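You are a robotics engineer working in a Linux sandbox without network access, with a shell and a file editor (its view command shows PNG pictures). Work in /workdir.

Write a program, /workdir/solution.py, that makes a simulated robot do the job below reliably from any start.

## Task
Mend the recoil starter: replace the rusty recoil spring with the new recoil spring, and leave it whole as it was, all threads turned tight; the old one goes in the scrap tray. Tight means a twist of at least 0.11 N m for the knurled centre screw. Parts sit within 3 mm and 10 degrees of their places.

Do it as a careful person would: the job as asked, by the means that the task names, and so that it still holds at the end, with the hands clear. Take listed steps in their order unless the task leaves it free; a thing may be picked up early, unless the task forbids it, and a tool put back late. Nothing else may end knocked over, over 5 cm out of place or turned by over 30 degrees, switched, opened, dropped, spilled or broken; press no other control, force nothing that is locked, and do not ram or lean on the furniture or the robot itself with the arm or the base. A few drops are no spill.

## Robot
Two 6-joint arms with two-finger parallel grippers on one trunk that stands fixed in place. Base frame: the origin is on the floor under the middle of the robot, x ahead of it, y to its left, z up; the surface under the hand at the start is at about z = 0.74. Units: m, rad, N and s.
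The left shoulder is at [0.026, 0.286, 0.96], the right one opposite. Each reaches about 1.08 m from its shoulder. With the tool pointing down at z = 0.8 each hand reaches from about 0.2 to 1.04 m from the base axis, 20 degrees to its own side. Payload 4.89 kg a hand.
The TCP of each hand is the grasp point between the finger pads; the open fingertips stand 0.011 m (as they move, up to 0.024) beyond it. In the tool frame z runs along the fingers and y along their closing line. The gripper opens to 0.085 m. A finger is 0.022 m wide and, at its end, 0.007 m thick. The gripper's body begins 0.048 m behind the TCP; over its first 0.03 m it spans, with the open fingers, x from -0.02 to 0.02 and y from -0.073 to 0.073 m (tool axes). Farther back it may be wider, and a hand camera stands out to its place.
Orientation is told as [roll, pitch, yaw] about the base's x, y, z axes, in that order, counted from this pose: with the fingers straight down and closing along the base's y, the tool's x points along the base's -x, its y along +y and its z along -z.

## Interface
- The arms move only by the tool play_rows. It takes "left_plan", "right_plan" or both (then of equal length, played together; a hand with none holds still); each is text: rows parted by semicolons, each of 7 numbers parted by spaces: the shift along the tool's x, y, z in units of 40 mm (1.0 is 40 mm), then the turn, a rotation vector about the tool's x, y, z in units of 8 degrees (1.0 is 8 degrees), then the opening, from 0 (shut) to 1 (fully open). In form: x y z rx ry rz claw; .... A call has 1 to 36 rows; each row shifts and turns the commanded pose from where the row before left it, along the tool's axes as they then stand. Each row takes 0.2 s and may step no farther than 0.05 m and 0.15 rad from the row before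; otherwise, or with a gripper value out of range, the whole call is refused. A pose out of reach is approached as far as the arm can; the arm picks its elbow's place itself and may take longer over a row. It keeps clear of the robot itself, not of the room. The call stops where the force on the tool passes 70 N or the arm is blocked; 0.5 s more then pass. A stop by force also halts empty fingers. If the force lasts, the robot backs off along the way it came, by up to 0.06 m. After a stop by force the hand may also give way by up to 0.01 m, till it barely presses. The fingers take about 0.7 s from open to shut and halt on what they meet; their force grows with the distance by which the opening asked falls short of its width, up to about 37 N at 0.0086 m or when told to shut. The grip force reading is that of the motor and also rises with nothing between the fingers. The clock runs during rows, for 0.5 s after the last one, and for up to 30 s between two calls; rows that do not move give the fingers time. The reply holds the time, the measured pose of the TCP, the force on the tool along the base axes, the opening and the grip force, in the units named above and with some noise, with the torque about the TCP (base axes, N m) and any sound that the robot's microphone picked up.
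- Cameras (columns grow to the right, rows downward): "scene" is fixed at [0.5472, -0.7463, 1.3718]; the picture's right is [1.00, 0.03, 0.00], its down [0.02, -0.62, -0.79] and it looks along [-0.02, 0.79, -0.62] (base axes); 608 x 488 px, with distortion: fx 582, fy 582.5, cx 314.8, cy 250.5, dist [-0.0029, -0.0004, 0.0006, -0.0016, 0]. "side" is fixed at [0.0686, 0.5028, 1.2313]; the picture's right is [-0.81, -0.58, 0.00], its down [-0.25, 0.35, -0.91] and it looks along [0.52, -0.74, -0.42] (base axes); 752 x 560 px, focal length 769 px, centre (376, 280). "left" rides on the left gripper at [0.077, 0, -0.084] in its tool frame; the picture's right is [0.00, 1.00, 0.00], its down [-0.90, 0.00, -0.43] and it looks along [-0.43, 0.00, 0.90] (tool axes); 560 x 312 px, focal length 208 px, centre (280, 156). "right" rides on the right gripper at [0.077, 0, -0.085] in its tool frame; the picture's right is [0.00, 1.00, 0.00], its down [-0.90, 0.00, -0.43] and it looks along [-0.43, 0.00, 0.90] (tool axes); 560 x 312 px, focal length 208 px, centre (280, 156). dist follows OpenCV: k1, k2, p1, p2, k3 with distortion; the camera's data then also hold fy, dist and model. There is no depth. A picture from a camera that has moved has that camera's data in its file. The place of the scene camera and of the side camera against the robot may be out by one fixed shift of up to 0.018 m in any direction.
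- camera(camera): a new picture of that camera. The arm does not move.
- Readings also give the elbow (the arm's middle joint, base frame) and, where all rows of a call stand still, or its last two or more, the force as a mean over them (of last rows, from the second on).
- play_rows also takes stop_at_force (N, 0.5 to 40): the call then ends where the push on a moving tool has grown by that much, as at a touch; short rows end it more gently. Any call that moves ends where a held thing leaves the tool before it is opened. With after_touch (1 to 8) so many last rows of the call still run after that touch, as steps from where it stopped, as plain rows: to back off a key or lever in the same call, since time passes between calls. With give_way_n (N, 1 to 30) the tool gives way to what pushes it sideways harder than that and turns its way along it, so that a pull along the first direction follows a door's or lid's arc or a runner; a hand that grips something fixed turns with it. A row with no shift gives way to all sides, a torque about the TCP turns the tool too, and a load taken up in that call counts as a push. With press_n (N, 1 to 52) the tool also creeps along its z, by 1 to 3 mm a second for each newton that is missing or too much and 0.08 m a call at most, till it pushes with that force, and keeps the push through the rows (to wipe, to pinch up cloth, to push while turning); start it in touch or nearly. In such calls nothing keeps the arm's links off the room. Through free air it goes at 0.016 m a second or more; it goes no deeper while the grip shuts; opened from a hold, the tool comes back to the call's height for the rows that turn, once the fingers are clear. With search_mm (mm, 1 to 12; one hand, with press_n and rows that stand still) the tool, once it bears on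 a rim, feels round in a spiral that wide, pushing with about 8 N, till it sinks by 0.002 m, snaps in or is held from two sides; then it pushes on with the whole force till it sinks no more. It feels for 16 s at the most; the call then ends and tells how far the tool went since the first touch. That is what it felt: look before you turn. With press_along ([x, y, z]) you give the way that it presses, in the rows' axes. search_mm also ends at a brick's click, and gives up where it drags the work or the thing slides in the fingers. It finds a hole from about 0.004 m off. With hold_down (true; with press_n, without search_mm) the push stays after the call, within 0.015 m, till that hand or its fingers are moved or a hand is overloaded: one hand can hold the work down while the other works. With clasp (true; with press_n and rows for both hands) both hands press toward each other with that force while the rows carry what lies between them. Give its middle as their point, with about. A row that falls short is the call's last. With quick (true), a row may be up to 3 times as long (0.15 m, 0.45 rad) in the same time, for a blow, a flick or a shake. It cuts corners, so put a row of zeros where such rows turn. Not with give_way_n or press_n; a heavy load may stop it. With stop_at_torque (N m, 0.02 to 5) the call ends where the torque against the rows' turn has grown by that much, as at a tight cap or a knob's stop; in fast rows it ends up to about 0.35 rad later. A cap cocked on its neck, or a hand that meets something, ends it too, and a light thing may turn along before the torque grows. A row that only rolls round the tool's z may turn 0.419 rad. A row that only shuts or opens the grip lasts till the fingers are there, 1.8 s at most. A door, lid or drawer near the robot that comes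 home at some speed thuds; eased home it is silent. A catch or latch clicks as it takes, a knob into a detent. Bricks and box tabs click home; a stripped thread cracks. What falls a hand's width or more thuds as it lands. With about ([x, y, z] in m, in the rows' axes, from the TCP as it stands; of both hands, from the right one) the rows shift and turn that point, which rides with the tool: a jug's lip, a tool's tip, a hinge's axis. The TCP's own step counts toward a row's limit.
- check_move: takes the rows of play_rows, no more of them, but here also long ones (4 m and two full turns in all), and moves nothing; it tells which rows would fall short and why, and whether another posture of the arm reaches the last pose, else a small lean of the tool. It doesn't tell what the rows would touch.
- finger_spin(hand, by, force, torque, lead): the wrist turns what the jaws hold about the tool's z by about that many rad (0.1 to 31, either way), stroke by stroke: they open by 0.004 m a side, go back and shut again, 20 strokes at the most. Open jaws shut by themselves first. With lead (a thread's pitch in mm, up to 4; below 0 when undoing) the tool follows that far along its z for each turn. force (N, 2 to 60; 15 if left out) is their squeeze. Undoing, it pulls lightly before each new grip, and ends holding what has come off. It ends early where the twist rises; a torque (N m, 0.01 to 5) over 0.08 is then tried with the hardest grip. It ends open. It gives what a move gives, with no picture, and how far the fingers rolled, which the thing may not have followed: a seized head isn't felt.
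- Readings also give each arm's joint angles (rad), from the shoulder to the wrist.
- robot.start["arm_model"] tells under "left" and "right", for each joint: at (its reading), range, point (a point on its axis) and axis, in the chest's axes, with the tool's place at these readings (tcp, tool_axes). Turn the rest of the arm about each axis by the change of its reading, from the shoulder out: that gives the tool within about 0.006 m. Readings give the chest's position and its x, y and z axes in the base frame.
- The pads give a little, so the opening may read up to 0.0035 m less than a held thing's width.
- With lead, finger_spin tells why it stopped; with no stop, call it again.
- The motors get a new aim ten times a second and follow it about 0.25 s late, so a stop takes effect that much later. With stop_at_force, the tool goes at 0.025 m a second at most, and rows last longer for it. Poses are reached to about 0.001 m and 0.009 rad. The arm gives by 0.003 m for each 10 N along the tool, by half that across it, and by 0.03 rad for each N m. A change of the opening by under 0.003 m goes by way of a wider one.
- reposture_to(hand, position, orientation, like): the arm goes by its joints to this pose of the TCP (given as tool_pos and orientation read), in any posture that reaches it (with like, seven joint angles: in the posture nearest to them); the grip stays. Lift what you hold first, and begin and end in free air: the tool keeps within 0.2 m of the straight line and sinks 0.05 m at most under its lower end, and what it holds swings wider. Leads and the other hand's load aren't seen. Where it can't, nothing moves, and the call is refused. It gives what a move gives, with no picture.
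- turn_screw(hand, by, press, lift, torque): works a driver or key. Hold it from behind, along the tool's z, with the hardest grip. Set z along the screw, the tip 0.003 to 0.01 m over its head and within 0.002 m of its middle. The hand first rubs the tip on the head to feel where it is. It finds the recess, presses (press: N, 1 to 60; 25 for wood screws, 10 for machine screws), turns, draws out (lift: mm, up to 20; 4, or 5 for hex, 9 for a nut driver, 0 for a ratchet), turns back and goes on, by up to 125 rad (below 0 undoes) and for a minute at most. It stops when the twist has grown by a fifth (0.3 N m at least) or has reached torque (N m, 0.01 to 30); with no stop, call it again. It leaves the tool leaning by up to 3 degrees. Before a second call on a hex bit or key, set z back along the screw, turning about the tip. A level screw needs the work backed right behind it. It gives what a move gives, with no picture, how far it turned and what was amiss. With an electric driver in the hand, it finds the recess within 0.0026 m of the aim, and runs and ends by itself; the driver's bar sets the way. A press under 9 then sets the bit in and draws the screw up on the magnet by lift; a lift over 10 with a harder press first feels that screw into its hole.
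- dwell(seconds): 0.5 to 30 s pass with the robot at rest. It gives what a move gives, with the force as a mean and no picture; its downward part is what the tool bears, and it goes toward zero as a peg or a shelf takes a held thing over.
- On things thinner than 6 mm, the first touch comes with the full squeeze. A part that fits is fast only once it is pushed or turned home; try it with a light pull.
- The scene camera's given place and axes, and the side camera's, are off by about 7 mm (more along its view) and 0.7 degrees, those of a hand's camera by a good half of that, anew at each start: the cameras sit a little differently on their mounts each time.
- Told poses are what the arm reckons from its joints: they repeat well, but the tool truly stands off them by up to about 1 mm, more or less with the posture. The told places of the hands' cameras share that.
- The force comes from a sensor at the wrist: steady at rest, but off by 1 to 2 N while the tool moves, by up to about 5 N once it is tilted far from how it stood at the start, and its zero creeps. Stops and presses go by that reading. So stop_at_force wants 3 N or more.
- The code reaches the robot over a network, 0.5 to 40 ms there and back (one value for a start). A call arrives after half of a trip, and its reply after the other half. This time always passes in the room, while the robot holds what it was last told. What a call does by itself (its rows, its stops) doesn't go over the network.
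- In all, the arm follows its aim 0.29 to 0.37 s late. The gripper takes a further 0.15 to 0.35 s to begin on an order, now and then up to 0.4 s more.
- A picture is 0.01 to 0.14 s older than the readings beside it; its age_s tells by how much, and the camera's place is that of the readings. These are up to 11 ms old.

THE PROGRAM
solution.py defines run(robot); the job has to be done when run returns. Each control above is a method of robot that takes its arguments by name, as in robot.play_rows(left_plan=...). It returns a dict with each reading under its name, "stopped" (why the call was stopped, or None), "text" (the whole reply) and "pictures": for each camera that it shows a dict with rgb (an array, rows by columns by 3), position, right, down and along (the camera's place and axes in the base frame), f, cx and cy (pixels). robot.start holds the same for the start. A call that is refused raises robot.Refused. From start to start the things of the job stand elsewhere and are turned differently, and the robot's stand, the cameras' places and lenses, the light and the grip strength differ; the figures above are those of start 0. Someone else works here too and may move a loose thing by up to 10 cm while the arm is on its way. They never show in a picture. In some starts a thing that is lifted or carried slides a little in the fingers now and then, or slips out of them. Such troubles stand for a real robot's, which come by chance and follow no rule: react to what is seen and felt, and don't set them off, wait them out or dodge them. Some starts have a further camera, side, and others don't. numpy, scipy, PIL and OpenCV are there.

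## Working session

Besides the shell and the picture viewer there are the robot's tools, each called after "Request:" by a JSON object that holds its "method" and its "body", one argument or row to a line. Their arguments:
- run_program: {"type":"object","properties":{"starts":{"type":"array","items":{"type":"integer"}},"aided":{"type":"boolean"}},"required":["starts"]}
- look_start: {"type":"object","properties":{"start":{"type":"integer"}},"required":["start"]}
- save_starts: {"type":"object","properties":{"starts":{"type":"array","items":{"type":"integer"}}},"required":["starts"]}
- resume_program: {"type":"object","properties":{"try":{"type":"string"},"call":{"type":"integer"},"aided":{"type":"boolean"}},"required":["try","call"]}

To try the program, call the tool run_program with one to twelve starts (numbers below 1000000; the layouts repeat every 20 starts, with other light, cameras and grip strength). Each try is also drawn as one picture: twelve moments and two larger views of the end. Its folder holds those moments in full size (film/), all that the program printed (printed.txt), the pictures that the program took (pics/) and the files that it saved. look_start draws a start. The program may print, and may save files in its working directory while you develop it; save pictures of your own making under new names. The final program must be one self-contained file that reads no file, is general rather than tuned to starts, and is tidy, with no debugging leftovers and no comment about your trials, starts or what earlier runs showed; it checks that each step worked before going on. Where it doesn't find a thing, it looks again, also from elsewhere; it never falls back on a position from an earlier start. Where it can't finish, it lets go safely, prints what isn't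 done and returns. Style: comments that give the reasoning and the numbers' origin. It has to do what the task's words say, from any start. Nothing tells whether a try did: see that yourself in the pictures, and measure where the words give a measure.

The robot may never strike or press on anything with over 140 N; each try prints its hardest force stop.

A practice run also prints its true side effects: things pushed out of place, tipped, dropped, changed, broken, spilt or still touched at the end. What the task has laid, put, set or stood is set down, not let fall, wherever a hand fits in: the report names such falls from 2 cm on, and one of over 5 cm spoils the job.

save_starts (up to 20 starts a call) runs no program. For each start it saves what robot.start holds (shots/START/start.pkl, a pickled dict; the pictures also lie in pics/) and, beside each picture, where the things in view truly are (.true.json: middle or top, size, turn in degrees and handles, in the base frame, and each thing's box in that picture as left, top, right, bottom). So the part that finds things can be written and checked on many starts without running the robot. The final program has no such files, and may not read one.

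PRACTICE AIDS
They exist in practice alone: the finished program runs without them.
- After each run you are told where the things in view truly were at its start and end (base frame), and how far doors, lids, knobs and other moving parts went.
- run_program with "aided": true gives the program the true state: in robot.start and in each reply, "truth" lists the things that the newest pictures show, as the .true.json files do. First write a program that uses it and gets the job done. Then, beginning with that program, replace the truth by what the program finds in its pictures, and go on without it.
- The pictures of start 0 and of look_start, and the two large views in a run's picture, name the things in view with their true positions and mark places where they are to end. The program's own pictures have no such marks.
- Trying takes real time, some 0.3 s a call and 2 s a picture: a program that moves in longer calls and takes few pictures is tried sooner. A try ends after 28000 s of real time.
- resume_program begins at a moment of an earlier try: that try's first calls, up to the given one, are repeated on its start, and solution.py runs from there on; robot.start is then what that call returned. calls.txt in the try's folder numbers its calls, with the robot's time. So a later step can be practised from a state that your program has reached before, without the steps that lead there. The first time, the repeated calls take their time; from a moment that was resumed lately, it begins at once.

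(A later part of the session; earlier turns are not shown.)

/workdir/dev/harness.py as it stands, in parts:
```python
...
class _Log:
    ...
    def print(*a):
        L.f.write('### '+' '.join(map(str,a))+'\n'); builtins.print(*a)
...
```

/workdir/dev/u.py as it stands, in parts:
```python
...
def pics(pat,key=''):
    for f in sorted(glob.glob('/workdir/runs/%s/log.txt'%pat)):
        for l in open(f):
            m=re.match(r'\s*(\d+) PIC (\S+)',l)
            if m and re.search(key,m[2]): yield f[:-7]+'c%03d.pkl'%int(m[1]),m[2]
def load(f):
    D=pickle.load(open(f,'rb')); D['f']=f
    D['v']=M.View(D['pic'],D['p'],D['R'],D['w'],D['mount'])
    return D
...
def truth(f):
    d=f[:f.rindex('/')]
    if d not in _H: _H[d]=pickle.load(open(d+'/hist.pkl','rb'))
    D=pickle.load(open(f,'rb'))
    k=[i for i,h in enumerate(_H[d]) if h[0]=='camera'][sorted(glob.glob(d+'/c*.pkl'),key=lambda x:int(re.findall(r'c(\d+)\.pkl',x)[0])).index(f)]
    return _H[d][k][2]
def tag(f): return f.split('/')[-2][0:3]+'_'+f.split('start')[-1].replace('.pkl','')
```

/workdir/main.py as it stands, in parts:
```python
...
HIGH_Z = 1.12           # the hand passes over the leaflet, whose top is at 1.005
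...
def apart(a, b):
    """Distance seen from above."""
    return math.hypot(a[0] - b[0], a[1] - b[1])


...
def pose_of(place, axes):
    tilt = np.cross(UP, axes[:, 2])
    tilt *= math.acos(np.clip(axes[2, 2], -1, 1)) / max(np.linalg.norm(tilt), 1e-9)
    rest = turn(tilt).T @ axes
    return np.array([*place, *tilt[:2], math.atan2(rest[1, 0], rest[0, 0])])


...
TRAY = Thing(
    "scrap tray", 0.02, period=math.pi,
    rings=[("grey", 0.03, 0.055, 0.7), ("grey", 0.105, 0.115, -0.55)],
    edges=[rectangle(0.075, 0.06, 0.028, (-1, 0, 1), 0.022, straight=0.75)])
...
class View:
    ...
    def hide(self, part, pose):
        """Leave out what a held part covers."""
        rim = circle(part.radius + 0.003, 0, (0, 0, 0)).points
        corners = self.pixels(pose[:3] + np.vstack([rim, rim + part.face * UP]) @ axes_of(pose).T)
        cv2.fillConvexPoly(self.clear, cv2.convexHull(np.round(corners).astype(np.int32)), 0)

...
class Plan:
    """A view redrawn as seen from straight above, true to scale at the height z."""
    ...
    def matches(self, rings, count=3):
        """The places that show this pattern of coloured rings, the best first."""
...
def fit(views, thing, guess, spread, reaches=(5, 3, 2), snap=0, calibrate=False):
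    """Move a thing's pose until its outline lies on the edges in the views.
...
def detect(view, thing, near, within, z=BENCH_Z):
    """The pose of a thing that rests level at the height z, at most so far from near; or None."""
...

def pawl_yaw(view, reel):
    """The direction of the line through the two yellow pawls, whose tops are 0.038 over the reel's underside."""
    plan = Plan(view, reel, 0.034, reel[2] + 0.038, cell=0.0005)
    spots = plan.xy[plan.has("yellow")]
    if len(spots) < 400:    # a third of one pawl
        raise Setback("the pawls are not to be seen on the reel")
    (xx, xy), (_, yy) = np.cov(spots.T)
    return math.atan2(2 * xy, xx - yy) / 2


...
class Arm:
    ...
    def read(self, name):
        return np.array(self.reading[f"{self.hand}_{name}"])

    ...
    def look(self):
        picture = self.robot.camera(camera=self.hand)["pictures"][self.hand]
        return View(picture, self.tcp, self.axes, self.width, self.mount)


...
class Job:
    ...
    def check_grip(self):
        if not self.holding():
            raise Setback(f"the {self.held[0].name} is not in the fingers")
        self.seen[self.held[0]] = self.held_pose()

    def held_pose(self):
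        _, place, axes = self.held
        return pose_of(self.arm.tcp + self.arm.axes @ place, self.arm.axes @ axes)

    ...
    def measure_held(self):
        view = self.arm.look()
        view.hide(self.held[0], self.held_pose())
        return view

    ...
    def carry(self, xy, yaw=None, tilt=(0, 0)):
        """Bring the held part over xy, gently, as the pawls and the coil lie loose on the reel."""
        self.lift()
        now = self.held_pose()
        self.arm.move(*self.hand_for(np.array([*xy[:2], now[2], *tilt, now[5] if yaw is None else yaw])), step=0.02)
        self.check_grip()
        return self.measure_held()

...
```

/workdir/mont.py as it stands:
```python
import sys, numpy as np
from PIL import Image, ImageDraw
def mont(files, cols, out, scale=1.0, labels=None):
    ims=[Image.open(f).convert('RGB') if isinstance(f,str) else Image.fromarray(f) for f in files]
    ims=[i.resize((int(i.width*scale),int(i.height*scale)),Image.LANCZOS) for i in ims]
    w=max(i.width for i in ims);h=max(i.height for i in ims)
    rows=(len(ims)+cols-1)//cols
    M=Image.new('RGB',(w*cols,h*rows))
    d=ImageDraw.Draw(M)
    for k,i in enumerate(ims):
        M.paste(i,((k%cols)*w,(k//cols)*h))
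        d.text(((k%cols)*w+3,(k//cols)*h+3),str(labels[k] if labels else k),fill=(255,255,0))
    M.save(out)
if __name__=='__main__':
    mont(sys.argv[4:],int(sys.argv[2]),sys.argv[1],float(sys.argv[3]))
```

```bash
cd /workdir && sed -n 460,910p main.py
```

```text
    def settle(self, tcp, axes):
        """A short move that has to end well within the 1 mm of play that the parts have."""
        for _ in range(3):
            if self.move(tcp, axes, guard=TOUCH):
                raise Setback("something is in the way")
            if apart(self.tcp, tcp) < 0.0004:
                break

    def travel(self, tcp, axes):
        """Up first and down last, so that the crossing is at the greater height."""
        if tcp[2] > self.tcp[2] + 0.002:
            self.move_to_height(tcp[2])
        self.move(point(tcp, max(tcp[2], self.aim[0][2])), axes)
        if tcp[2] < self.tcp[2] - 0.002:
            self.move(tcp, axes)

    def reaches(self, tcp, axes):
        return "every row is in reach" in self.robot.check_move(**self.plan(self.rows_to(tcp, axes, 0.15)))["text"]

    def grip(self, width):
        self.claw = min(1.0, width / 0.085)
        self.play([6 * [0]])

    def feel_for_hole(self):
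        self.play(4 * [6 * [0]], press_n=8, search_mm=3.5)
        self.aim = self.tcp, self.axes

    def spin(self, angle, force, torque):
        """Turn the screw between the fingers, following its thread. Gives how far the fingers rolled."""
        self.reading = self.robot.finger_spin(hand=self.hand, by=angle, force=force, torque=torque,
                                              lead=math.copysign(PITCH_MM, angle))
        self.aim = self.tcp, self.axes
        self.claw = 0.0 if self.read("finger_force") > 5 else self.width / 0.085
        return abs(self.reading.get("fingers rolled", 0.0))

    def look(self):
        picture = self.robot.camera(camera=self.hand)["pictures"][self.hand]
        return View(picture, self.tcp, self.axes, self.width, self.mount)


# ---------------------------------------------------------------- the job

class Job:
    def __init__(self, robot):
        self.arm, self.idle = Arm(robot, "left"), Arm(robot, "right")
        self.post = self.stand = self.tray = None
        self.seen = {}          # part -> where it was last seen or left
        self.spots = {}         # part -> its spot on the bench
        self.bench = None       # cells of the bench, and how much bare room lies round each
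        self.held = None        # the part in the fingers, its place and its axes in the tool frame
        self.reel_yaw = None    # how the reel was turned in the starter

    def steps(self):
        return [
            ("find the starter, the screw stand, the tray and the new spring", self.survey),
            ("undo the centre screw", self.unscrew),
            ("put the screw in its stand", lambda: self.shift(SCREW, self.into_stand)),
            ("take the cam plate off", lambda: self.shift(CAM_PLATE, self.onto_bench)),
            ("take the reel off", lambda: self.shift(REEL, self.onto_bench)),
            ("put the rusty spring in the scrap tray", lambda: self.shift(OLD_SPRING, self.into_tray)),
            ("fit the new spring", lambda: self.shift(NEW_SPRING, self.onto_post)),
            ("put the reel back", lambda: self.shift(REEL, self.onto_post)),
            ("put the cam plate back", lambda: self.shift(CAM_PLATE, self.onto_post)),
            ("put the screw back and turn it tight", lambda: self.shift(SCREW, self.screw_home)),
        ]

    # ------------------------------------------------------------ finding things

    def look_down(self, xy):
        self.arm.travel(point(self.arm.within(xy, REACH), LOW_Z), DOWN)
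        return self.arm.look()

    def views_from_high(self, near):
        """Views of the bench, first about near and then from elsewhere, each with the spot it is aimed at."""
        arm = self.arm
        arm.grip(0.085)
        for ahead, aside in [(0, 0), (-0.2, 0), (0.2, 0), (0, -0.3), (0, 0.3), (-0.2, -0.3), (0.2, -0.3)]:
            spot = np.add(near[:2], [ahead, aside * arm.side])
            # Keep 0.3 m off the idle hand and short of the wall behind the bench; the lens is wide enough.
            xy = arm.within([max(spot[0], 0.3), arm.side * max(arm.side * spot[1], -0.25)], 0.76)
            yaw = arm.bearing(spot) if apart(xy, spot) > 0.1 else 0
            arm.travel(point(xy, HIGH_Z), about_z(yaw) @ DOWN)
            yield arm.look(), spot

    def seek(self, thing, near):
        for view, spot in self.views_from_high(near):
            pose = self.recognise(view, thing, spot, 0.4)
            if pose is not None:
                return pose
        raise GiveUp(f"the {thing.name} is nowhere to be seen")

    def recognise(self, view, thing, near, within):
        """Where a thing is in a view. One picture has no depth, so each thing it may rest on is tried."""
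        rests = []
        if isinstance(thing, Part):
            rests.append((self.post, 0.006, thing.seat + THREAD * (thing is SCREW)))
        if thing is SCREW:
            rests.append((self.stand, 0.006, SOCKET_TOP))
        if thing is OLD_SPRING:
            rests.append((self.tray, 0.05, TRAY_FLOOR))
        for rest in rests + [(near, within, BENCH_Z)]:
            pose = detect(view, thing, *rest)
            if pose is not None:
                return pose
        return None

    def locate(self, part):
        """A part's pose and the view that shows it, with the hand over it."""
        for _ in range(4):
            near = self.seen[part]
            view = self.look_down(near)
            pose = self.recognise(view, part, near, 0.2)
            self.seen[part] = self.seek(part, near) if pose is None else pose
            if pose is not None and apart(pose, near) < 0.02:
                return pose, view
        raise Setback(f"the {part.name} does not show clearly")

    def survey(self):
        for arm in (self.arm, self.idle):
            arm.move_to_height(max(HIGH_Z, arm.tcp[2]))
        self.park(self.idle)
        starter = self.seek(STARTER, (0.6, 0.1))
        if starter[1] < -0.05:      # better reached by the other arm
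            self.arm, self.idle = self.idle, self.arm
            self.park(self.idle)
        self.post = starter[:2]
        stand = self.seek(STAND, self.post)
        self.calibrate(starter, stand)
        self.seen = {part: self.post for part in (SCREW, CAM_PLATE, REEL, OLD_SPRING)}
        self.map_bench()
        self.tray = self.seek(TRAY, self.stand)
        self.seen[NEW_SPRING] = self.seek(NEW_SPRING, self.post - [0.1, 0])

    @staticmethod
    def park(arm):
        arm.travel(np.array([0.45, 0.55 * arm.side, HIGH_Z + 0.03]), DOWN)

    def calibrate(self, starter, stand):
        """Find the post and the camera's mount together. The starter is fixed, so whatever
        seems to move as the wrist turns over it, or as the hand steps aside, is the mount's error."""
        arm = self.arm
        views = [self.look_down(starter)]
        starter, _ = fit(views, STARTER, starter, [0.02, 0.02, 0, 0, 0, 0.1], snap=24)
        for yaw in (math.pi / 2, -math.pi / 2):
            arm.travel(point(starter, LOW_Z - 0.01), about_z(yaw) @ DOWN)
            views.append(arm.look())
        views.append(self.look_down((starter[:2] + 2 * stand[:2]) / 3))
        starter, support = fit(views, STARTER, starter, [0.02, 0.02, 0, 0, 0, 0.1], (8, 5, 3, 2, 2), 24, calibrate=True)
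        stand = detect(self.look_down(stand), STAND, stand, 0.03)
        if support < 0.6 or stand is None:
            raise Setback("the close views do not bear out the view from high up")
        self.post, self.stand = starter[:2], stand[:2]

    def map_bench(self):
        view, spot = next(self.views_from_high(self.post - [0.1, 0]))
        plan = Plan(view, spot, 0.5, BENCH_Z, cell=0.005)
        bare = cv2.medianBlur(plan.has("wood").astype(np.uint8), 3)     # knots in the wood are no obstacle
        self.bench = plan.xy, cv2.distanceTransform(np.pad(bare, 1), cv2.DIST_L2, 5)[1:-1, 1:-1] * plan.cell

    def bench_spot(self, part):
        """A spot near the starter with room for the open hand, on the robot's side of the tall leaflet."""
        if part not in self.spots:
            xy, room = self.bench
            beyond = (xy - self.post) @ self.post / np.linalg.norm(self.post)
            reach = np.linalg.norm(xy - self.arm.base, axis=-1)
            cost = np.linalg.norm(xy - self.post, axis=-1) + 2 * np.maximum(beyond + 0.03, 0)
            cost += 10 * np.maximum(0.1 - room, 0)
            cost[(room < part.radius + 0.02) | (reach < 0.3) | (reach > REACH)] = np.inf
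            if np.isinf(cost.min()):
                raise GiveUp(f"there is no room on the bench for the {part.name}")
            self.spots[part] = xy.reshape(-1, 2)[cost.argmin()]
            np.minimum(room, np.linalg.norm(xy - self.spots[part], axis=-1) - part.radius, out=room)
        return self.spots[part]

    # ------------------------------------------------------------ holding things

    def close_on(self, part, pose):
        self.arm.grip(0)
        axes = self.arm.axes
        self.held = part, axes.T @ (pose[:3] - self.arm.tcp), axes.T @ axes_of(pose)

    def holding(self):
        """The pads give by up to 3.5 mm. Fingers that have lost a part may shut on the post, 14 mm thick."""
        return self.held is not None and -0.004 < self.arm.width - self.held[0].width < 0.003

    def check_grip(self):
        if not self.holding():
            raise Setback(f"the {self.held[0].name} is not in the fingers")
        self.seen[self.held[0]] = self.held_pose()

    def held_pose(self):
        _, place, axes = self.held
        return pose_of(self.arm.tcp + self.arm.axes @ place, self.arm.axes @ axes)

    def hand_for(self, pose):
        """The pose of the tool that puts the held part at pose."""
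        _, place, axes = self.held
        tool = axes_of(pose) @ axes.T
        return pose[:3] - tool @ place, tool

    def measure_held(self):
        view = self.arm.look()
        view.hide(self.held[0], self.held_pose())
        return view

    def take(self, part):
        arm = self.arm
        arm.grip(part.opening)
        pose, view = self.locate(part)
        arm.grip(part.opening)
        if part is REEL:    # the fingers go on its hub, between the pawls
            yaw = pawl_yaw(view, pose)
        else:
            yaw = roomy_yaw(view, part, pose) if pose[2] == BENCH_Z else 0.0
        # Look again from just above: that is twice as exact, and shows whether it is still there.
        arm.move(point(pose, LOW_Z), about_z(yaw) @ DOWN)
        arm.settle(pose[:3] + (part.grip + 0.035) * UP, about_z(yaw) @ DOWN)
        view = arm.look()
        pose = detect(view, part, pose, 0.008, pose[2])
        if pose is None:
            raise Setback(f"the {part.name} is no longer where it was")
        if part is OLD_SPRING and apart(pose, self.post) < 0.006:
            pose[:2] = self.post    # rust on red shows poorly, and the post holds it true
        pose[5] = yaw + wrap(pawl_yaw(view, pose) - yaw, math.pi) if part is REEL else yaw
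        if part is REEL and self.reel_yaw is None:
            self.reel_yaw = pose[5]
        tcp, axes = pose[:3] + part.grip * UP, axes_of(pose) @ DOWN
        arm.settle(tcp + 0.02 * UP, axes)
        arm.move(tcp, axes, guard=TOUCH)
        if arm.tcp[2] > tcp[2] + 0.003:
            raise Setback(f"the fingers met something on their way down to the {part.name}")
        self.close_on(part, pose)
        self.check_grip()
        arm.look()

    def lift(self):
        """Straight up, feeling for a snag, till the part passes 12 mm over the post."""
        rise = POST_TOP + 0.012 + SHANK * (self.held[0] is SCREW) - self.held_pose()[2]
        if rise > 0.002:
            stopped = self.arm.move_to_height(self.arm.aim[0][2] + rise, guard=3 * TOUCH)
            self.check_grip()
            if stopped:
                raise Setback(f"the {self.held[0].name} does not lift freely")

    def carry(self, xy, yaw=None, tilt=(0, 0)):
        """Bring the held part over xy, gently, as the pawls and the coil lie loose on the reel."""
        self.lift()
        now = self.held_pose()
        self.arm.move(*self.hand_for(np.array([*xy[:2], now[2], *tilt, now[5] if yaw is None else yaw])), step=0.02)
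        self.check_grip()
        return self.measure_held()

    def lower(self, z):
        """Down till the part bears on something. Gives how far above z that is."""
        self.arm.move_to_height(self.arm.tcp[2] - (self.held_pose()[2] - z) - 0.005, guard=TOUCH)
        self.check_grip()
        return self.held_pose()[2] - z

    def release(self):
        arm = self.arm
        arm.grip(self.held[0].opening)
        self.held = None
        arm.move(arm.tcp - 0.035 * arm.axes[:, 2], guard=2 * TOUCH)

    def expect(self, part, xy, z, within):
        if detect(self.arm.look(), part, xy, within, z) is None:
            raise Setback(f"the {part.name} does not show where it was put")

    def withdraw(self):
        """Open the fingers, which may have shut on the post, and rise clear of everything."""
        arm = self.arm
        if arm.claw == 0:
            arm.grip(max(arm.width + 0.014, 0.03))
        self.held = None
        if arm.tcp[2] < LOW_Z - 0.002 and arm.move_to_height(LOW_Z, guard=3 * TOUCH):
            raise GiveUp("the hand is caught")

    def shift(self, part, put):
        """Take a part from wherever it is and put it away, afresh after each setback."""
        misses = 0
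        for _ in range(8):
            try:
                if self.holding() and misses >= 2:  # the grip itself may be at fault
                    self.set_aside()
                if not self.holding():
                    misses = 0
                    self.withdraw()
                    self.take(part)
                return put(part)
            except Setback as setback:
                misses += 1
                print(f"Trying again: {setback}.")
        raise GiveUp(f"the {part.name} could not be put in its place")

    def set_aside(self):
        part = self.held[0]
        (self.into_stand if part is SCREW else self.onto_bench)(part)

    # ------------------------------------------------------------ putting things away

    def onto_bench(self, part):
        spot = self.bench_spot(part)
        self.carry(spot)
        if self.lower(BENCH_Z) > 0.006:
            del self.spots[part]
            raise Setback(f"something lies where the {part.name} was to go")
        self.release()
        self.expect(part, spot, BENCH_Z, 0.015)

    def insert(self, part, xy, mouth, seat, yaw=None):
        """Lower a part over a post or into a hole, which it meets at the height mouth."""
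        self.carry(xy, yaw)
        self.arm.settle(*self.hand_for(np.array([*xy, mouth + 0.004, 0, 0, self.held_pose()[5]])))
        for _ in range(4):
            if self.lower(seat) < 0.003:
                return
            self.arm.feel_for_hole()    # it bears on a rim, or on the step of the post
            self.check_grip()
        raise Setback(f"the {part.name} does not go home")

    def into_stand(self, part):
        self.insert(part, self.stand, SOCKET_TOP + SHANK, SOCKET_TOP, yaw=0)
        self.release()
        self.expect(part, self.stand, SOCKET_TOP, 0.003)

    def onto_post(self, part):
        yaw = None
        if part is REEL:    # turned as it was; its two pawls make a half turn the same
            now = self.held_pose()[5]
            yaw = now + wrap(self.reel_yaw - now, math.pi)
        self.insert(part, self.post, POST_TOP, part.seat, yaw)
        self.release()
        self.expect(part, self.post, part.seat, 0.003)

    def tray_approach(self):
        """The yaw and the least tilt at which the held spring reaches the tray's floor, with 15 mm in hand."""
        if apart(self.tray, self.arm.base) < REACH:
            return 0.0, (0.0, 0.0)
        yaw = self.arm.bearing(self.tray)
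        ahead, left, _ = about_z(yaw).T
        for lean in np.arange(0, 0.61, 0.05):
            pose = np.array([*(self.tray[:2] + 0.015 * ahead[:2]), TRAY_FLOOR, *(-lean * left[:2]), yaw])
            if self.arm.reaches(*self.hand_for(pose)):
                return yaw, pose[3:5]
        raise GiveUp("the scrap tray is out of reach")

    def into_tray(self, part):
        arm = self.arm
        self.lift()
        for _ in range(3):      # the tray is loose, so see that it is still under the hand
            yaw, tilt = self.tray_approach()
            tray = detect(self.carry(self.tray, yaw, tilt), TRAY, self.tray, 0.15)
            if tray is None:
                self.onto_bench(part)
                self.tray = self.seek(TRAY, self.tray)
                raise Setback("the scrap tray was not where it had been")
            moved, self.tray = apart(tray, self.tray), tray
            if moved < 0.008:
                break
        # A tilted spring touches with its low edge first.
        if self.lower(TRAY_FLOOR + part.radius * math.sin(np.linalg.norm(tilt))) > 0.008:
            raise Setback("the rusty spring met something above the tray's floor")
        self.release()
        arm.move_to_height(LOW_Z + 0.03)
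        view = arm.look()
        tray = detect(view, TRAY, self.tray, 0.15)
        self.tray = self.seek(TRAY, self.tray) if tray is None else tray
        if detect(view, part, self.tray, 0.05, TRAY_FLOOR) is None:
            raise Setback("the rusty spring does not show in the tray")

    # ------------------------------------------------------------ the screw's thread

    def straddle_screw(self, raised):
        """Set the open fingers square about the screw's head, raised so far off its seat.
        The wrist drifts while it spins, so this comes before each spell of turning."""
        self.arm.grip(SCREW.opening)
        pose = np.array([*self.post, SCREW.seat + np.clip(raised, 0, THREAD), 0, 0, 0])
        self.arm.move(point(self.post, self.arm.tcp[2]), DOWN)
        self.arm.settle(pose[:3] + SCREW.grip * UP, DOWN)
        return pose

    def unscrew(self):
        per_rad = PITCH_MM / 1000 / (2 * math.pi)
        self.look_down(self.post)
        turned = 0.0
        for _ in range(12):
            pose = self.straddle_screw(turned * per_rad)
            if turned * per_rad > THREAD:   # it should be free: a light pull tells
                self.close_on(SCREW, pose)
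                if not self.holding() or not self.arm.move_to_height(self.arm.tcp[2] + 0.005, guard=TOUCH):
                    return
                self.held = None
                self.straddle_screw(THREAD)
            # Past the thread's expected end go on by half turns, so that a free screw is not left rattling.
            turned += self.arm.spin(-float(np.clip(THREAD / per_rad + 3 - turned, 3, 31)), force=30, torque=0.5)
            if self.arm.claw == 0:          # it has come off, and is held
                pose = pose_of(self.arm.tcp - SCREW.grip * UP, self.arm.axes @ DOWN)
                return self.close_on(SCREW, pose)
        raise GiveUp("the centre screw does not come off")

    def bears_twist(self):
        """Twist the screw slowly and feel whether it stands firm at more than the torque asked for."""
        arm = self.arm
        self.close_on(SCREW, self.straddle_screw(0))
        self.check_grip()
        stopped = arm.play(30 * [[0, 0, 0, 0, 0, 0.02 / math.radians(8)]], stop_at_torque=TIGHT)
        arm.aim = arm.tcp, arm.axes
        self.held = None
        arm.grip(SCREW.opening)
        return "torque" in (stopped or "")

    def screw_home(self, part):
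        arm = self.arm
        self.insert(part, self.post, POST_TOP + SHANK, part.seat + THREAD)
        raised, self.held = THREAD, None
        for _ in range(8):
            if raised < THREAD:
                self.straddle_screw(raised)
            raised -= arm.spin(31, force=15, torque=TIGHT) * PITCH_MM / 1000 / (2 * math.pi)
            if "nothing" in (arm.reading["stopped"] or ""):
                raise Setback("the screw is not between the fingers")
            if arm.reading["stopped"] and raised < 0.0015 and self.bears_twist():
                arm.move_to_height(LOW_Z, guard=2 * TOUCH)
                return self.expect(part, self.post, part.seat, 0.002)
        raise GiveUp("the centre screw does not come tight")

    def finish(self):
        """Set down whatever is still held, and take the hand clear."""
        try:
            if self.holding():
                self.set_aside()
        except (Setback, GiveUp):
            if self.holding():
                self.arm.move_to_height(BENCH_Z + 0.02, guard=TOUCH)
        self.withdraw()
        self.arm.move_to_height(max(self.arm.tcp[2], 1.0))


def run(robot):
    job = Job(robot)
    steps = job.steps()
    try:
        while steps:
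            steps[0][1]()
            steps.pop(0)
        print("The starter is mended, and the rusty spring is in the scrap tray.")
    except (Setback, GiveUp, robot.Refused) as trouble:
        print(f"Stopped: {trouble}. Not done: {'; '.join(name for name, _ in steps)}.")
    try:
        job.finish()
```

```bash
cd /workdir && sed -n 905,930p main.py; cat dev/harness.py; cat dev/u.py; cat an.py; cat pk.py; cat dev/v1.py; ls runs | tail -40
```

```text
            steps.pop(0)
        print("The starter is mended, and the rusty spring is in the scrap tray.")
    except (Setback, GiveUp, robot.Refused) as trouble:
        print(f"Stopped: {trouble}. Not done: {'; '.join(name for name, _ in steps)}.")
    try:
        job.finish()
    except (Setback, GiveUp, robot.Refused) as trouble:
        print(f"The hand could not be taken clear: {trouble}.")


# ======== development harness
_run = run
class _Log:
    def __init__(s, robot):
        s.r=robot; s.Refused=robot.Refused; s.T={}; s.n=0; s.k=0; s.last=robot.start; s.f=open('log.txt','w',buffering=1); s.job=None; s.plan={}
        s.upd(robot.start); s.start={k:v for k,v in robot.start.items() if k!='truth'}; s.hist=[]
    def upd(s, r):
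        k=0
        for t in r.get('truth',[]):
            if 'centre' not in t: continue
            n=t['name']
            if 'pawl' in n: n+=str(k); k+=1
            s.T[n]=t
    def inject(s,n,kw,st,h):
        import random
        H=s.job.held
        if n!='play_rows' or H is None or H[0].name not in MODE.get('drop',()): return
        top=st.split('>')[0]
        if 'press_n' in kw or h+'_plan' not in kw or not st.endswith('move'): return
        key=(H[0].name,top)
        if top not in MODE.get('tops',('into_stand','onto_bench','into_tray','onto_post','screw_home')): return
        if key not in s.plan:
            s.plan[key]=[random.choices(['lift','carry','lower'],MODE.get('phases',(3,5,2)))[0] if random.random()<MODE.get('p',1) else None for _ in range(MODE.get('times',1))]
        if not s.plan[key]: return
        ph='lift' if 'lift>' in st else 'lower' if ('lower>' in st or 'settle>' in st) else 'carry' if 'carry>' in st else None
        rows=kw[h+'_plan'].split(';')
        if ph is None or ph!=s.plan[key][0] or len(rows)<6: return
        s.plan[key].pop(0)
        k=random.randrange(0,min(len(rows)-4,MODE.get('kmax',99) if ph=='lift' else 99))
        op='%.4f'%((H[0].width+0.005)/0.085)
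        rows=rows[:k]+[' '.join(x.split()[:6]+[op]) for x in rows[k:k+4]]
        r=s.r.play_rows(**{**kw,h+'_plan':';'.join(rows)})
        s.r.dwell(seconds=1.5)
        r=s.r.play_rows(**{h+'_plan':'0 0 0 0 0 0 0'}); s.n+=2; s.upd(r)
        r['stopped']='the held thing left the tool'
        nm={'new spring':'new recoil spring','rusty spring':'rusty recoil spring','centre screw':'knurled centre screw'}.get(H[0].name,H[0].name)
        names=[nm]+([x for x in s.T if 'pawl' in x or 'coil'==x[-4:]] if nm=='rope reel' else [])
        seen={t['name'] for t in r.get('truth',[])}
        s.f.write('### DROP call %d z%.0f %s %s %s %d/%d: '%(s.n,r[h+'_tool_pos'][2]*1e3,H[0].name,top,ph,k,len(kw[h+'_plan'].split(';'))-2)+'; '.join('%s%s z%.0f tilt %s yaw %s'%('' if x.rstrip('01') in seen else '?',((np.array(s.T[x]['centre'][:2])-s.job.post)*1e3).round().tolist(),s.T[x]['centre'][2]*1e3,s.T[x].get('tilt'),s.T[x].get('yaw')) for x in names if x in s.T)+'\n')
        return r
    def __getattr__(s, n):
        import pickle,inspect
        f=getattr(s.r,n)
        def g(**kw):
            st=[x.function for x in inspect.stack(0)[1:]]
            st='>'.join(x for x in reversed(st[:st.index('run')]) if x not in('<lambda>','play','shift'))
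            h=s.job.arm.hand
            r=s.inject(n,kw,st,h) or f(**kw); s.upd(r); s.n+=1
            if n=='camera':
                a=s.job.arm
                pickle.dump({'pic':r['pictures'][kw['camera']],'p':a.tcp,'R':a.axes,'w':a.width,'truth':r.get('truth'),'mount':a.mount.copy(),'post':s.job.post,'stand':s.job.stand,'tray':s.job.tray,'st':st,'held':s.job.held and (s.job.held[0].name,*s.job.held[1:])},open('c%03d.pkl'%s.n,'wb'))
                s.f.write('%3d PIC %s\n'%(s.n,st))
            elif n!='check_move':
                p=np.array(r[h+'_tool_pos']); o=r[h+'_orientation']; R=about_z(o[2])@turn([0,o[1],0])@turn([o[0],0,0])@DOWN
                l='%3d %6.1f %s p%s o%s w%.1f F%s'%(s.n,r['time_s'],st,(p*1e3).round(1).tolist(),np.round(o,2).tolist(),r[h+'_grip_width']*1e3,r[h+'_ft_force'])
                H=s.job.held
                if H is not None:
                    nm,dz={'new spring':('new recoil spring',.0065),'rusty spring':('rusty recoil spring',.0065),'rope reel':('rope reel',.018),'cam plate':('cam plate',.006),'centre screw':('knurled centre screw',.001)}.get(H[0].name,('',0))
                    if nm in s.T:
                        t=s.T[nm]; b=np.array(t['centre'])-dz*(R@H[2])[:,2]
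                        l+=' HELD %s true%s est%s tilt %s/%.0f'%(nm[:5],((R.T@(b-p))*1e3).round(1).tolist(),(H[1]*1e3).round(1).tolist(),t.get('tilt'),math.degrees(np.linalg.norm(pose_of(p,R@H[2])[3:5])))
                ex=[x for x in r['text'].split('\n') if 'joints allow' not in x and not x.startswith(('left_','right_','chest','time','strokes','stops so far'))]
                if ex: l+=' !! '+' | '.join(ex)[:420]
                s.f.write(l+'\n')
            s.hist.append((n,st,dict(s.T)))
            return {k:v for k,v in r.items() if k!='truth'}
        return g
def run(robot):
    import builtins,pickle,traceback
    global Job,print
    L=_Log(robot); J=Job
    def mk(r):
        L.job=J(r); return L.job
    Job=mk
    def print(*a):
        L.f.write('### '+' '.join(map(str,a))+'\n'); builtins.print(*a)
    try: _run(L)
    except Exception: print(traceback.format_exc())
    finally:
        Job=J
        L.f.write('post %s stand %s mount %s spots %s\n'%(L.job.post,L.job.stand,L.job.arm.mount.round(4),{k.name:v.round(3).tolist() for k,v in L.job.spots.items()}))
        pickle.dump(L.hist,open('hist.pkl','wb'))
import sys,re,glob,pickle,math,numpy as np,cv2
sys.path.insert(0,'/workdir')
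import main as M
from mont import mont
def pics(pat,key=''):
    for f in sorted(glob.glob('/workdir/runs/%s/log.txt'%pat)):
        for l in open(f):
            m=re.match(r'\s*(\d+) PIC (\S+)',l)
            if m and re.search(key,m[2]): yield f[:-7]+'c%03d.pkl'%int(m[1]),m[2]
def load(f):
    D=pickle.load(open(f,'rb')); D['f']=f
    D['v']=M.View(D['pic'],D['p'],D['R'],D['w'],D['mount'])
    return D
_H={}
def truth(f):
    d=f[:f.rindex('/')]
    if d not in _H: _H[d]=pickle.load(open(d+'/hist.pkl','rb'))
    D=pickle.load(open(f,'rb'))
    k=[i for i,h in enumerate(_H[d]) if h[0]=='camera'][sorted(glob.glob(d+'/c*.pkl'),key=lambda x:int(re.findall(r'c(\d+)\.pkl',x)[0])).index(f)]
    return _H[d][k][2]
def tag(f): return f.split('/')[-2][0:3]+'_'+f.split('start')[-1].replace('.pkl','')
import sys,re,glob,numpy as np
# brief account of harness runs: prints, searches, and held offsets that changed
for d in sys.argv[1:]:
  for f in sorted(glob.glob('runs/%s*/log.txt'%d),key=lambda x:(x.split('_')[0],int(re.findall(r'start(\d+)',x)[0]))):
    print('==',f)
    for l in open(f):
        l=l.rstrip()
        m=re.search(r'true\[(.*?)\] est\[(.*?)\] tilt (\S+)/(\d+)',l)
        show=l.startswith('###') and 'mended' not in l or 'feel_for_hole' in l
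        if m:
            e=np.array(eval(m[1]))-np.array(eval(m[2]))
            if abs(e).max()>2.0 or abs(float(m[3])-float(m[4]))>2: show=True
        if '!!' in l and not re.search('fingers rolled|changed by as much|torque grew',l): show=True
        if show: print(re.sub(r'the commanded pose.*','',l)[:330])
import pickle,sys
from mont import mont
def show(files,cols,scale,out='m.png',crop=None):
    ims=[pickle.load(open(f,'rb'))['pic']['rgb'] for f in files]
    if crop: ims=[i[crop[1]:crop[3],crop[0]:crop[2]] for i in ims]
    mont(ims,cols,out,scale,[f.split('/')[-1] for f in files])
from u import *
P={p.name:p for p in (M.OLD_SPRING,)}
ims=[];lab=[]
for f,st in list(pics('020*','into_tray>carry'))+list(pics('024*','into_tray>carry')):
    D=load(f); v=D['v']; T=truth(f)['scrap tray']
    n,pl,ax=D['held']; v.hide(M.OLD_SPRING,M.pose_of(D['p']+D['R']@pl,D['R']@ax))
    p=M.detect(v,M.TRAY,D['tray'],0.15)
    p2,s2=M.fit([v],M.TRAY,D['tray'],[0.01,0.01,0,0,0,0.2])
    e=lambda p:((p[:2]-T['centre'][:2])*1e3).round(1)
    print(tag(f),'prior',e(D['tray']),'detect',p is not None and e(p),p is not None and round(M.fit([v],M.TRAY,p,[0.01,0.01,0,0,0,0.2])[1],2),'fit',e(p2),round(s2,2))
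    if p is not None and M.apart(p,T['centre'])>0.006:
        im=D['pic']['rgb'].copy(); im[v.clear==0]//=2
        for q in v.pixels(M.outline_in(v,M.TRAY.outline,p)[0]): cv2.circle(im,tuple(np.round(q).astype(int)),0,(255,0,0))
        ims.append(im[:,120:440]);lab.append(tag(f))
mont(ims,3,'/workdir/m.png',1.8,lab)
013_start3
013_start4
014_start1
015_start4
016_start5
017_start10
017_start11
017_start13
017_start5
017_start6
017_start7
017_start8
017_start9
018_start13
019_start2
020_start2
020_start6
022_start6
023_start6
024_start0
024_start1
024_start12
024_start13
024_start14
024_start15
024_start16
024_start17
024_start18
024_start19
024_start5
024_start9
025_start20
025_start21
025_start23
025_start24
025_start27
025_start28
026_start25
026_start30
026_start31
```

```bash
cd /workdir/dev && cat > v2.py <<'EOF'
from u import *
import time
def det(view, thing, near, within, z=M.BENCH_Z, snap=8):
    plan = M.Plan(view, near, within + thing.rings[-1][2] + 0.006, z + thing.face)
    yaws = np.arange(0, thing.period, math.pi / 12) if thing.period else [0.0]
    spread = [0.01, 0.01, 0, 0, 0, 0.2 * bool(thing.period)]
    for xy in plan.matches(thing.rings):
        res=sorted((M.fit([view], thing, [*xy, z, 0, 0, yaw], spread, snap=snap) for yaw in yaws),key=lambda r:-r[1])
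        return xy,res[0]
    return None,(None,0)
for f,st in list(pics('020*','into_tray'))+list(pics('024*','into_tray'))+list(pics('024*','survey>seek'))[2::4]:
    D=load(f); v=D['v']; T=truth(f)['scrap tray']
    if D['held']:
        n,pl,ax=D['held']; v.hide(M.OLD_SPRING,M.pose_of(D['p']+D['R']@pl,D['R']@ax))
    if 'take' in st: continue
    e=lambda p:None if p is None else ((p[:2]-T['centre'][:2])*1e3).round(0)
    out=[]
    for snap in (8,16,28):
        t=time.time(); xy,(p,s)=det(v,M.TRAY,T['centre'][:2],0.15,snap=snap); out.append('%s %.2f %.1fs'%(e(p),s,time.time()-t))
    print(tag(f),st[-22:],e(xy),out)
EOF
python3 v2.py
```

```text
020_2/c121 arry>measure_held>look [-5. -7.] ['[-0.  1.] 1.00 0.1s', '[-0.  1.] 1.00 0.1s', '[-0.  1.] 1.00 0.1s']
020_2/c126 into_tray>look [-1. -3.] ['[-0.  1.] 1.00 0.1s', '[-0.  1.] 1.00 0.1s', '[-0.  1.] 1.00 0.1s']
020_6/c125 arry>measure_held>look [-21.  -7.] ['[-15. -16.] 0.60 0.1s', '[-0. -0.] 0.98 0.1s', '[-0. -0.] 0.98 0.1s']
020_6/c127 arry>measure_held>look [-19.  -5.] ['[ 2. -1.] 0.89 0.1s', '[1. 0.] 0.66 0.1s', '[1. 0.] 0.66 0.1s']
020_6/c129 arry>measure_held>look [5. 7.] ['[-0. -0.] 1.00 0.1s', '[-0. -0.] 1.00 0.1s', '[-0. -0.] 1.00 0.1s']
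020_6/c134 into_tray>look [-1. -1.] ['[-1. -0.] 1.00 0.1s', '[-1. -0.] 1.00 0.1s', '[-1. -0.] 1.00 0.1s']
024_0/c122 arry>measure_held>look [-15.  -7.] ['[-0.  0.] 1.00 0.1s', '[-0.  0.] 0.98 0.1s', '[-15. -15.] 0.62 0.1s']
024_0/c127 into_tray>look [-1. -3.] ['[-0.  0.] 1.00 0.1s', '[-0.  0.] 1.00 0.1s', '[-0.  0.] 1.00 0.1s']
024_1/c123 arry>measure_held>look [19. -1.] ['[ 1. -0.] 1.00 0.1s', '[ 1. -0.] 1.00 0.1s', '[ 1. -0.] 1.00 0.1s']
024_1/c128 into_tray>look [ 5. -1.] ['[ 0. -0.] 1.00 0.1s', '[ 0. -0.] 1.00 0.1s', '[ 0. -0.] 1.00 0.1s']
024_12/c120 arry>measure_held>look [-19.  -7.] ['[-14. -15.] 0.61 0.1s', '[-14. -15.] 0.61 0.1s', '[-14. -15.] 0.61 0.1s']
024_12/c122 arry>measure_held>look [-19.  -1.] ['[-19.  -0.] 0.60 0.1s', '[ 2. -0.] 0.88 0.1s', '[ 2. -0.] 0.88 0.1s']
024_12/c127 into_tray>look [-15. -11.] ['[-0. -0.] 0.74 0.1s', '[-0. -0.] 0.74 0.1s', '[-0. -0.] 0.74 0.1s']
024_13/c154 arry>measure_held>look [-7. -5.] ['[-0. -1.] 0.62 0.1s', '[-0. -1.] 0.62 0.1s', '[-0. -1.] 0.62 0.1s']
024_13/c159 into_tray>look [-7.  3.] ['[ 0. -1.] 0.86 0.1s', '[ 0. -1.] 0.86 0.1s', '[ 0. -1.] 0.86 0.1s']
024_14/c134 arry>measure_held>look [17.  5.] ['[15.  9.] 0.54 0.1s', '[-0.  0.] 1.00 0.1s', '[-0.  0.] 1.00 0.1s']
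024_14/c137 arry>measure_held>look [15.  5.] ['[-0. -0.] 1.00 0.1s', '[-0. -0.] 1.00 0.1s', '[-0. -0.] 1.00 0.1s']
024_14/c142 into_tray>look [13.  1.] ['[-0.  0.] 1.00 0.1s', '[-0.  0.] 1.00 0.1s', '[-0.  0.] 1.00 0.1s']
024_15/c115 arry>measure_held>look [-15.  -7.] ['[ 0. -0.] 0.96 0.1s', '[ 0. -0.] 0.96 0.1s', '[ 0. -0.] 0.96 0.1s']
024_15/c120 into_tray>look [-1. -3.] ['[0. 0.] 1.00 0.1s', '[0. 0.] 1.00 0.1s', '[0. 0.] 1.00 0.1s']
024_16/c119 arry>measure_held>look [-17.  -7.] ['[ 0. -0.] 1.00 0.1s', '[ 0. -0.] 1.00 0.1s', '[ 0. -0.] 1.00 0.1s']
024_16/c124 into_tray>look [-3. -1.] ['[-0. -0.] 1.00 0.1s', '[-0. -0.] 1.00 0.1s', '[-0. -0.] 1.00 0.1s']
024_17/c124 arry>measure_held>look [-15.  -5.] ['[0. 1.] 1.00 0.1s', '[0. 1.] 1.00 0.1s', '[0. 1.] 1.00 0.1s']
024_17/c129 into_tray>look [-3. -1.] ['[-0.  0.] 1.00 0.1s', '[-0.  0.] 1.00 0.1s', '[-0.  0.] 1.00 0.1s']
024_18/c135 arry>measure_held>look [-15.  -7.] ['[0. 0.] 1.00 0.1s', '[0. 0.] 1.00 0.1s', '[0. 0.] 1.00 0.1s']
024_18/c140 into_tray>look [-3. -1.] ['[0. 0.] 1.00 0.1s', '[0. 0.] 1.00 0.1s', '[0. 0.] 1.00 0.1s']
024_19/c119 arry>measure_held>look [-3. -5.] ['[1. 1.] 1.00 0.1s', '[1. 1.] 1.00 0.1s', '[1. 1.] 1.00 0.1s']
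024_19/c124 into_tray>look [ 1. -3.] ['[1. 1.] 1.00 0.1s', '[1. 1.] 1.00 0.1s', '[1. 1.] 1.00 0.1s']
024_5/c124 arry>measure_held>look [-15.  -7.] ['[0. 0.] 0.96 0.1s', '[0. 0.] 1.00 0.1s', '[0. 0.] 1.00 0.1s']
024_5/c129 into_tray>look [-1. -3.] ['[0. 0.] 1.00 0.1s', '[0. 0.] 1.00 0.1s', '[0. 0.] 1.00 0.1s']
024_9/c121 arry>measure_held>look [ 3. -7.] ['[0. 0.] 1.00 0.1s', '[0. 0.] 1.00 0.1s', '[0. 0.] 1.00 0.1s']
024_9/c126 into_tray>look [-3. -3.] ['[-0. -0.] 1.00 0.1s', '[-0. -0.] 1.00 0.1s', '[-0. -0.] 1.00 0.1s']
024_0/c030 k>views_from_high>look [-17.  -1.] ['[ 0. -1.] 0.99 0.1s', '[ 0. -0.] 0.99 0.1s', '[ 0. -0.] 0.99 0.1s']
024_1/c030 k>views_from_high>look [21. -7.] ['[-1. -0.] 1.00 0.1s', '[-1. -0.] 1.00 0.1s', '[-1. -0.] 1.00 0.1s']
024_12/c030 k>views_from_high>look [-17.  -3.] ['[-0. -1.] 1.00 0.1s', '[-0. -1.] 1.00 0.1s', '[-0. -1.] 1.00 0.1s']
024_13/c030 k>views_from_high>look [-15.  -9.] ['[0. 1.] 1.00 0.1s', '[0. 1.] 1.00 0.1s', '[0. 1.] 1.00 0.1s']
024_14/c030 k>views_from_high>look [27.  5.] ['[9. 8.] 0.60 0.1s', '[-3. -1.] 0.94 0.1s', '[-3. -1.] 0.94 0.1s']
024_15/c030 k>views_from_high>look [-17.  -1.] ['[-1. -1.] 1.00 0.1s', '[-1. -1.] 1.00 0.1s', '[-1. -1.] 1.00 0.1s']
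024_16/c030 k>views_from_high>look [-19.  -3.] ['[-2. -1.] 1.00 0.1s', '[-2. -1.] 1.00 0.1s', '[-2. -1.] 1.00 0.1s']
024_17/c030 k>views_from_high>look [-17.  -1.] ['[-0. -1.] 1.00 0.1s', '[-0. -1.] 1.00 0.1s', '[-0. -1.] 1.00 0.1s']
024_18/c030 k>views_from_high>look [-13.  -7.] ['[ 0. -1.] 1.00 0.1s', '[ 0. -1.] 1.00 0.1s', '[ 0. -1.] 1.00 0.1s']
024_19/c030 k>views_from_high>look [-13.   5.] ['[1. 1.] 0.85 0.1s', '[1. 1.] 0.85 0.1s', '[1. 1.] 0.85 0.1s']
024_5/c030 k>views_from_high>look [-15.  -3.] ['[ 1. -1.] 1.00 0.1s', '[ 1. -1.] 1.00 0.1s', '[ 1. -1.] 1.00 0.1s']
024_9/c030 k>views_from_high>look [-7. -7.] ['[ 0. -1.] 1.00 0.1s', '[ 0. -1.] 1.00 0.1s', '[ 0. -1.] 1.00 0.1s']
```

```bash
cd /workdir && python3 - <<'EOF'
s=open('main.py').read()
old=s[s.index('    yaws = np.arange(0, thing.period'):s.index('def pawl_yaw')]
new='''    yaws = np.arange(0, thing.period, math.pi / 12) if thing.period else [0.0]
    # The rings place a thing with corners only to about 20 mm, so its fit starts from all round.
    asides = [(0, 0), (0.015, 0), (-0.015, 0), (0, 0.015), (0, -0.015)] if thing.period else [(0, 0)]
    spread = [0.01, 0.01, 0, 0, 0, 0.2 * bool(thing.period)]
    # From high up a part is 20 pixels across and glare eats its edges; the close look settles it.
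    needed = thing.support / 2 if isinstance(thing, Part) and view.origin[2] > HIGH_Z else thing.support
    for xy in plan.matches(thing.rings):
        pose, support = max((fit([view], thing, [*(xy + aside), z, 0, 0, yaw], spread, snap=8)
                             for aside in asides for yaw in yaws), key=lambda result: result[1])
        if support >= needed and apart(pose, near) <= within:
            return pose
    return None


'''
s=s.replace(old,new)
s=s.replace('''        self.check_grip()
        arm.look()

    def lift''','''        self.check_grip()

    def lift''')
s=s.replace('''    def measure_held(self):
        view = self.arm.look()
        view.hide(self.held[0], self.held_pose())
        return view

''','')
s=s.replace('''        self.check_grip()
        return self.measure_held()
''','''        self.check_grip()
''')
s=s.replace('''            tray = detect(self.carry(self.tray, yaw, tilt), TRAY, self.tray, 0.15)
''','''            self.carry(self.tray, yaw, tilt)
            view = arm.look()
            view.hide(part, self.held_pose())
            tray = detect(view, TRAY, self.tray, 0.15)
''')
open('main.py','w').write(s)
EOF
cd dev && cat > v2.py <<'EOF'
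from u import *
import time
for f,st in list(pics('020*','into_tray'))+list(pics('024*','into_tray'))+list(pics('024*','survey>seek'))[2::4]:
    D=load(f); v=D['v']; T=truth(f)['scrap tray']
    if D['held']:
        n,pl,ax=D['held']; v.hide(M.OLD_SPRING,M.pose_of(D['p']+D['R']@pl,D['R']@ax))
    if 'take' in st: continue
    e=lambda p:None if p is None else ((p[:2]-T['centre'][:2])*1e3).round(0).tolist()
    p=M.detect(v,M.TRAY,T['centre'][:2],0.15)
    print(e(p),p is not None and round(M.fit([v],M.TRAY,p,[0.01,0.01,0,0,0,0.2])[1],2),end='; ')
EOF
python3 v2.py
```

```text
[-0.0, 1.0] 1.0; [-0.0, 1.0] 1.0; [-0.0, -0.0] 1.0; [2.0, -1.0] 0.98; [-0.0, -0.0] 1.0; [-1.0, -0.0] 1.0; [-0.0, 0.0] 1.0; [-0.0, 0.0] 1.0; [1.0, -0.0] 1.0; [0.0, -0.0] 1.0; [1.0, 0.0] 1.0; [2.0, -0.0] 0.98; [-1.0, -0.0] 0.74; [-0.0, -1.0] 0.45; [0.0, -1.0] 0.82; [-0.0, 0.0] 1.0; [-0.0, -0.0] 1.0; [-0.0, 0.0] 1.0; [0.0, -0.0] 1.0; [0.0, 0.0] 1.0; [0.0, -0.0] 1.0; [-0.0, -0.0] 1.0; [0.0, 1.0] 0.98; [-0.0, 0.0] 1.0; [0.0, 0.0] 1.0; [0.0, 0.0] 1.0; [1.0, 1.0] 1.0; [1.0, 1.0] 1.0; [0.0, 0.0] 1.0; [0.0, 0.0] 1.0; [0.0, 0.0] 1.0; [-0.0, -0.0] 1.0; [0.0, -1.0] 0.82; [-1.0, -0.0] 1.0; [-0.0, -1.0] 0.98; [0.0, 1.0] 1.0; [-3.0, -1.0] 0.94; [-1.0, -1.0] 1.0; [-2.0, -1.0] 1.0; [-0.0, -1.0] 1.0; [0.0, -1.0] 0.99; [1.0, 1.0] 0.79; [1.0, -1.0] 1.0; [0.0, -1.0] 1.0; 
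```

```bash
cd /workdir && cp main.py solution.py && cp main.py dev/main_v1.py && python3 -m py_compile solution.py
```

```text
(no output)
```

Request:
{"method": "run_program", "body": {
  "starts": [103,107,110]
}}

```text
start 103: the program ran to its end; ended at 766 s after 249 calls; force stops 0; side effects: none; picture: runs/027_start103/film.png
truly, at the start (base frame, m): new recoil spring middle [0.389, -0.006, 0.747], turned 168.0 degrees; rope reel middle [0.56, 0.17, 0.785], turned -90.0 degrees; yellow starter pawl middle [0.56, 0.152, 0.8], turned -90.0 degrees; yellow starter pawl middle [0.56, 0.188, 0.8], turned 90.0 degrees; cam plate middle [0.56, 0.17, 0.815], turned -90.0 degrees; knurled centre screw middle [0.56, 0.17, 0.823], turned -90.0 degrees; scrap tray top [0.52, -0.135, 0.744], turned 90.0 degrees; scrap tray middle [0.52, -0.135, 0.754], turned -90.0 degrees; starter leaflet middle [0.866, 0.128, 0.873], turned -87.0 degrees
truly, at the end (base frame, m): new recoil spring middle [0.561, 0.17, 0.761], turned 167.0 degrees; rope reel middle [0.56, 0.17, 0.785], turned -91.0 degrees; yellow starter pawl middle [0.56, 0.151, 0.8], turned -91.0 degrees; yellow starter pawl middle [0.561, 0.188, 0.8], turned 89.0 degrees; cam plate middle [0.56, 0.169, 0.815], turned -93.0 degrees; knurled centre screw middle [0.56, 0.17, 0.823], turned -171.0 degrees; rusty recoil spring middle [0.521, -0.138, 0.75], turned -90.0 degrees; scrap tray top [0.52, -0.135, 0.744], turned 90.0 degrees; starter leaflet middle [0.866, 0.128, 0.873], turned -87.0 degrees; scrap tray middle [0.52, -0.135, 0.754], turned -90.0 degrees; bronze pivot bush middle [0.59, -0.52, 0.757], turned -90.0 degrees; bronze pivot bush middle [0.59, -0.47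, 0.757], turned -90.0 degrees; rubber damper middle [0.648, -0.52, 0.756], turned -90.0 degrees; rubber damper middle [0.648, -0.47, 0.756], turned -90.0 degrees
Trying again: the rusty spring is not in the fingers.
Trying again: the centre screw does not show where it was put.
Trying again: the centre screw does not lift freely.
Trying again: the centre screw does not lift freely.
Trying again: the centre screw does not lift freely.
Trying again: the centre screw does not lift freely.
Trying again: the centre screw does not lift freely.
Trying again: the centre screw does not lift freely.
Trying again: the centre screw does not lift freely.
Stopped: the centre screw could not be put in its place. Not done: put the screw back and turn it tight.

start 107: the program ran to its end; ended at 704 s after 203 calls; force stops 0; side effects: none; picture: runs/027_start107/film.png
truly, at the start (base frame, m): new recoil spring middle [0.473, 0.164, 0.747], turned -139.0 degrees; rope reel middle [0.66, 0.17, 0.785], turned -90.0 degrees; yellow starter pawl middle [0.66, 0.152, 0.8], turned -90.0 degrees; yellow starter pawl middle [0.66, 0.189, 0.8], turned 90.0 degrees; friction coil middle [0.66, 0.17, 0.801], turned -90.0 degrees; cam plate middle [0.66, 0.17, 0.815], turned -90.0 degrees; knurled centre screw middle [0.66, 0.17, 0.823], turned -90.0 degrees; scrap tray top [0.62, -0.135, 0.744], turned 90.0 degrees; scrap tray middle [0.62, -0.135, 0.754], turned -90.0 degrees
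truly, at the end (base frame, m): new recoil spring middle [0.66, 0.17, 0.761], turned -138.0 degrees; rope reel middle [0.659, 0.17, 0.785], turned -91.0 degrees; yellow starter pawl middle [0.659, 0.152, 0.8], turned -91.0 degrees; yellow starter pawl middle [0.659, 0.189, 0.8], turned 89.0 degrees; friction coil middle [0.66, 0.171, 0.801], turned -89.0 degrees; cam plate middle [0.661, 0.17, 0.815], turned -90.0 degrees; knurled centre screw middle [0.66, 0.17, 0.823], turned 7.0 degrees; rusty recoil spring middle [0.619, -0.135, 0.75], turned -90.0 degrees; scrap tray top [0.62, -0.135, 0.744], turned 90.0 degrees; starter leaflet middle [0.931, 0.1, 0.873], turned -87.0 degrees; scrap tray middle [0.62, -0.135, 0.754], turned -90.0 degrees
The starter is mended, and the rusty spring is in the scrap tray.

start 110: the program ran to its end; ended at 769 s after 235 calls; force stops 0; side effects: none; picture: runs/027_start110/film.png
truly, at the start (base frame, m): new recoil spring middle [0.504, 0.193, 0.747], turned 23.0 degrees; rope reel middle [0.66, 0.17, 0.785], turned -90.0 degrees; yellow starter pawl middle [0.66, 0.152, 0.8], turned -90.0 degrees; yellow starter pawl middle [0.66, 0.188, 0.8], turned 90.0 degrees; cam plate middle [0.66, 0.17, 0.815], turned -90.0 degrees; knurled centre screw middle [0.66, 0.17, 0.823], turned -90.0 degrees; scrap tray top [0.62, -0.135, 0.744], turned 90.0 degrees; scrap tray middle [0.62, -0.135, 0.754], turned -90.0 degrees
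truly, at the end (base frame, m): new recoil spring middle [0.66, 0.17, 0.761], turned 23.0 degrees; rope reel middle [0.66, 0.17, 0.785], turned -92.0 degrees; yellow starter pawl middle [0.659, 0.152, 0.8], turned -92.0 degrees; yellow starter pawl middle [0.66, 0.189, 0.8], turned 88.0 degrees; cam plate middle [0.66, 0.17, 0.815], turned -90.0 degrees; knurled centre screw middle [0.66, 0.17, 0.823], turned -110.0 degrees; rusty recoil spring middle [0.622, -0.138, 0.75], turned -90.0 degrees; scrap tray top [0.62, -0.135, 0.744], turned 90.0 degrees; starter leaflet middle [0.974, 0.14, 0.873], turned -94.0 degrees; scrap tray middle [0.62, -0.135, 0.754], turned -90.0 degrees
The starter is mended, and the rusty spring is in the scrap tray.
```

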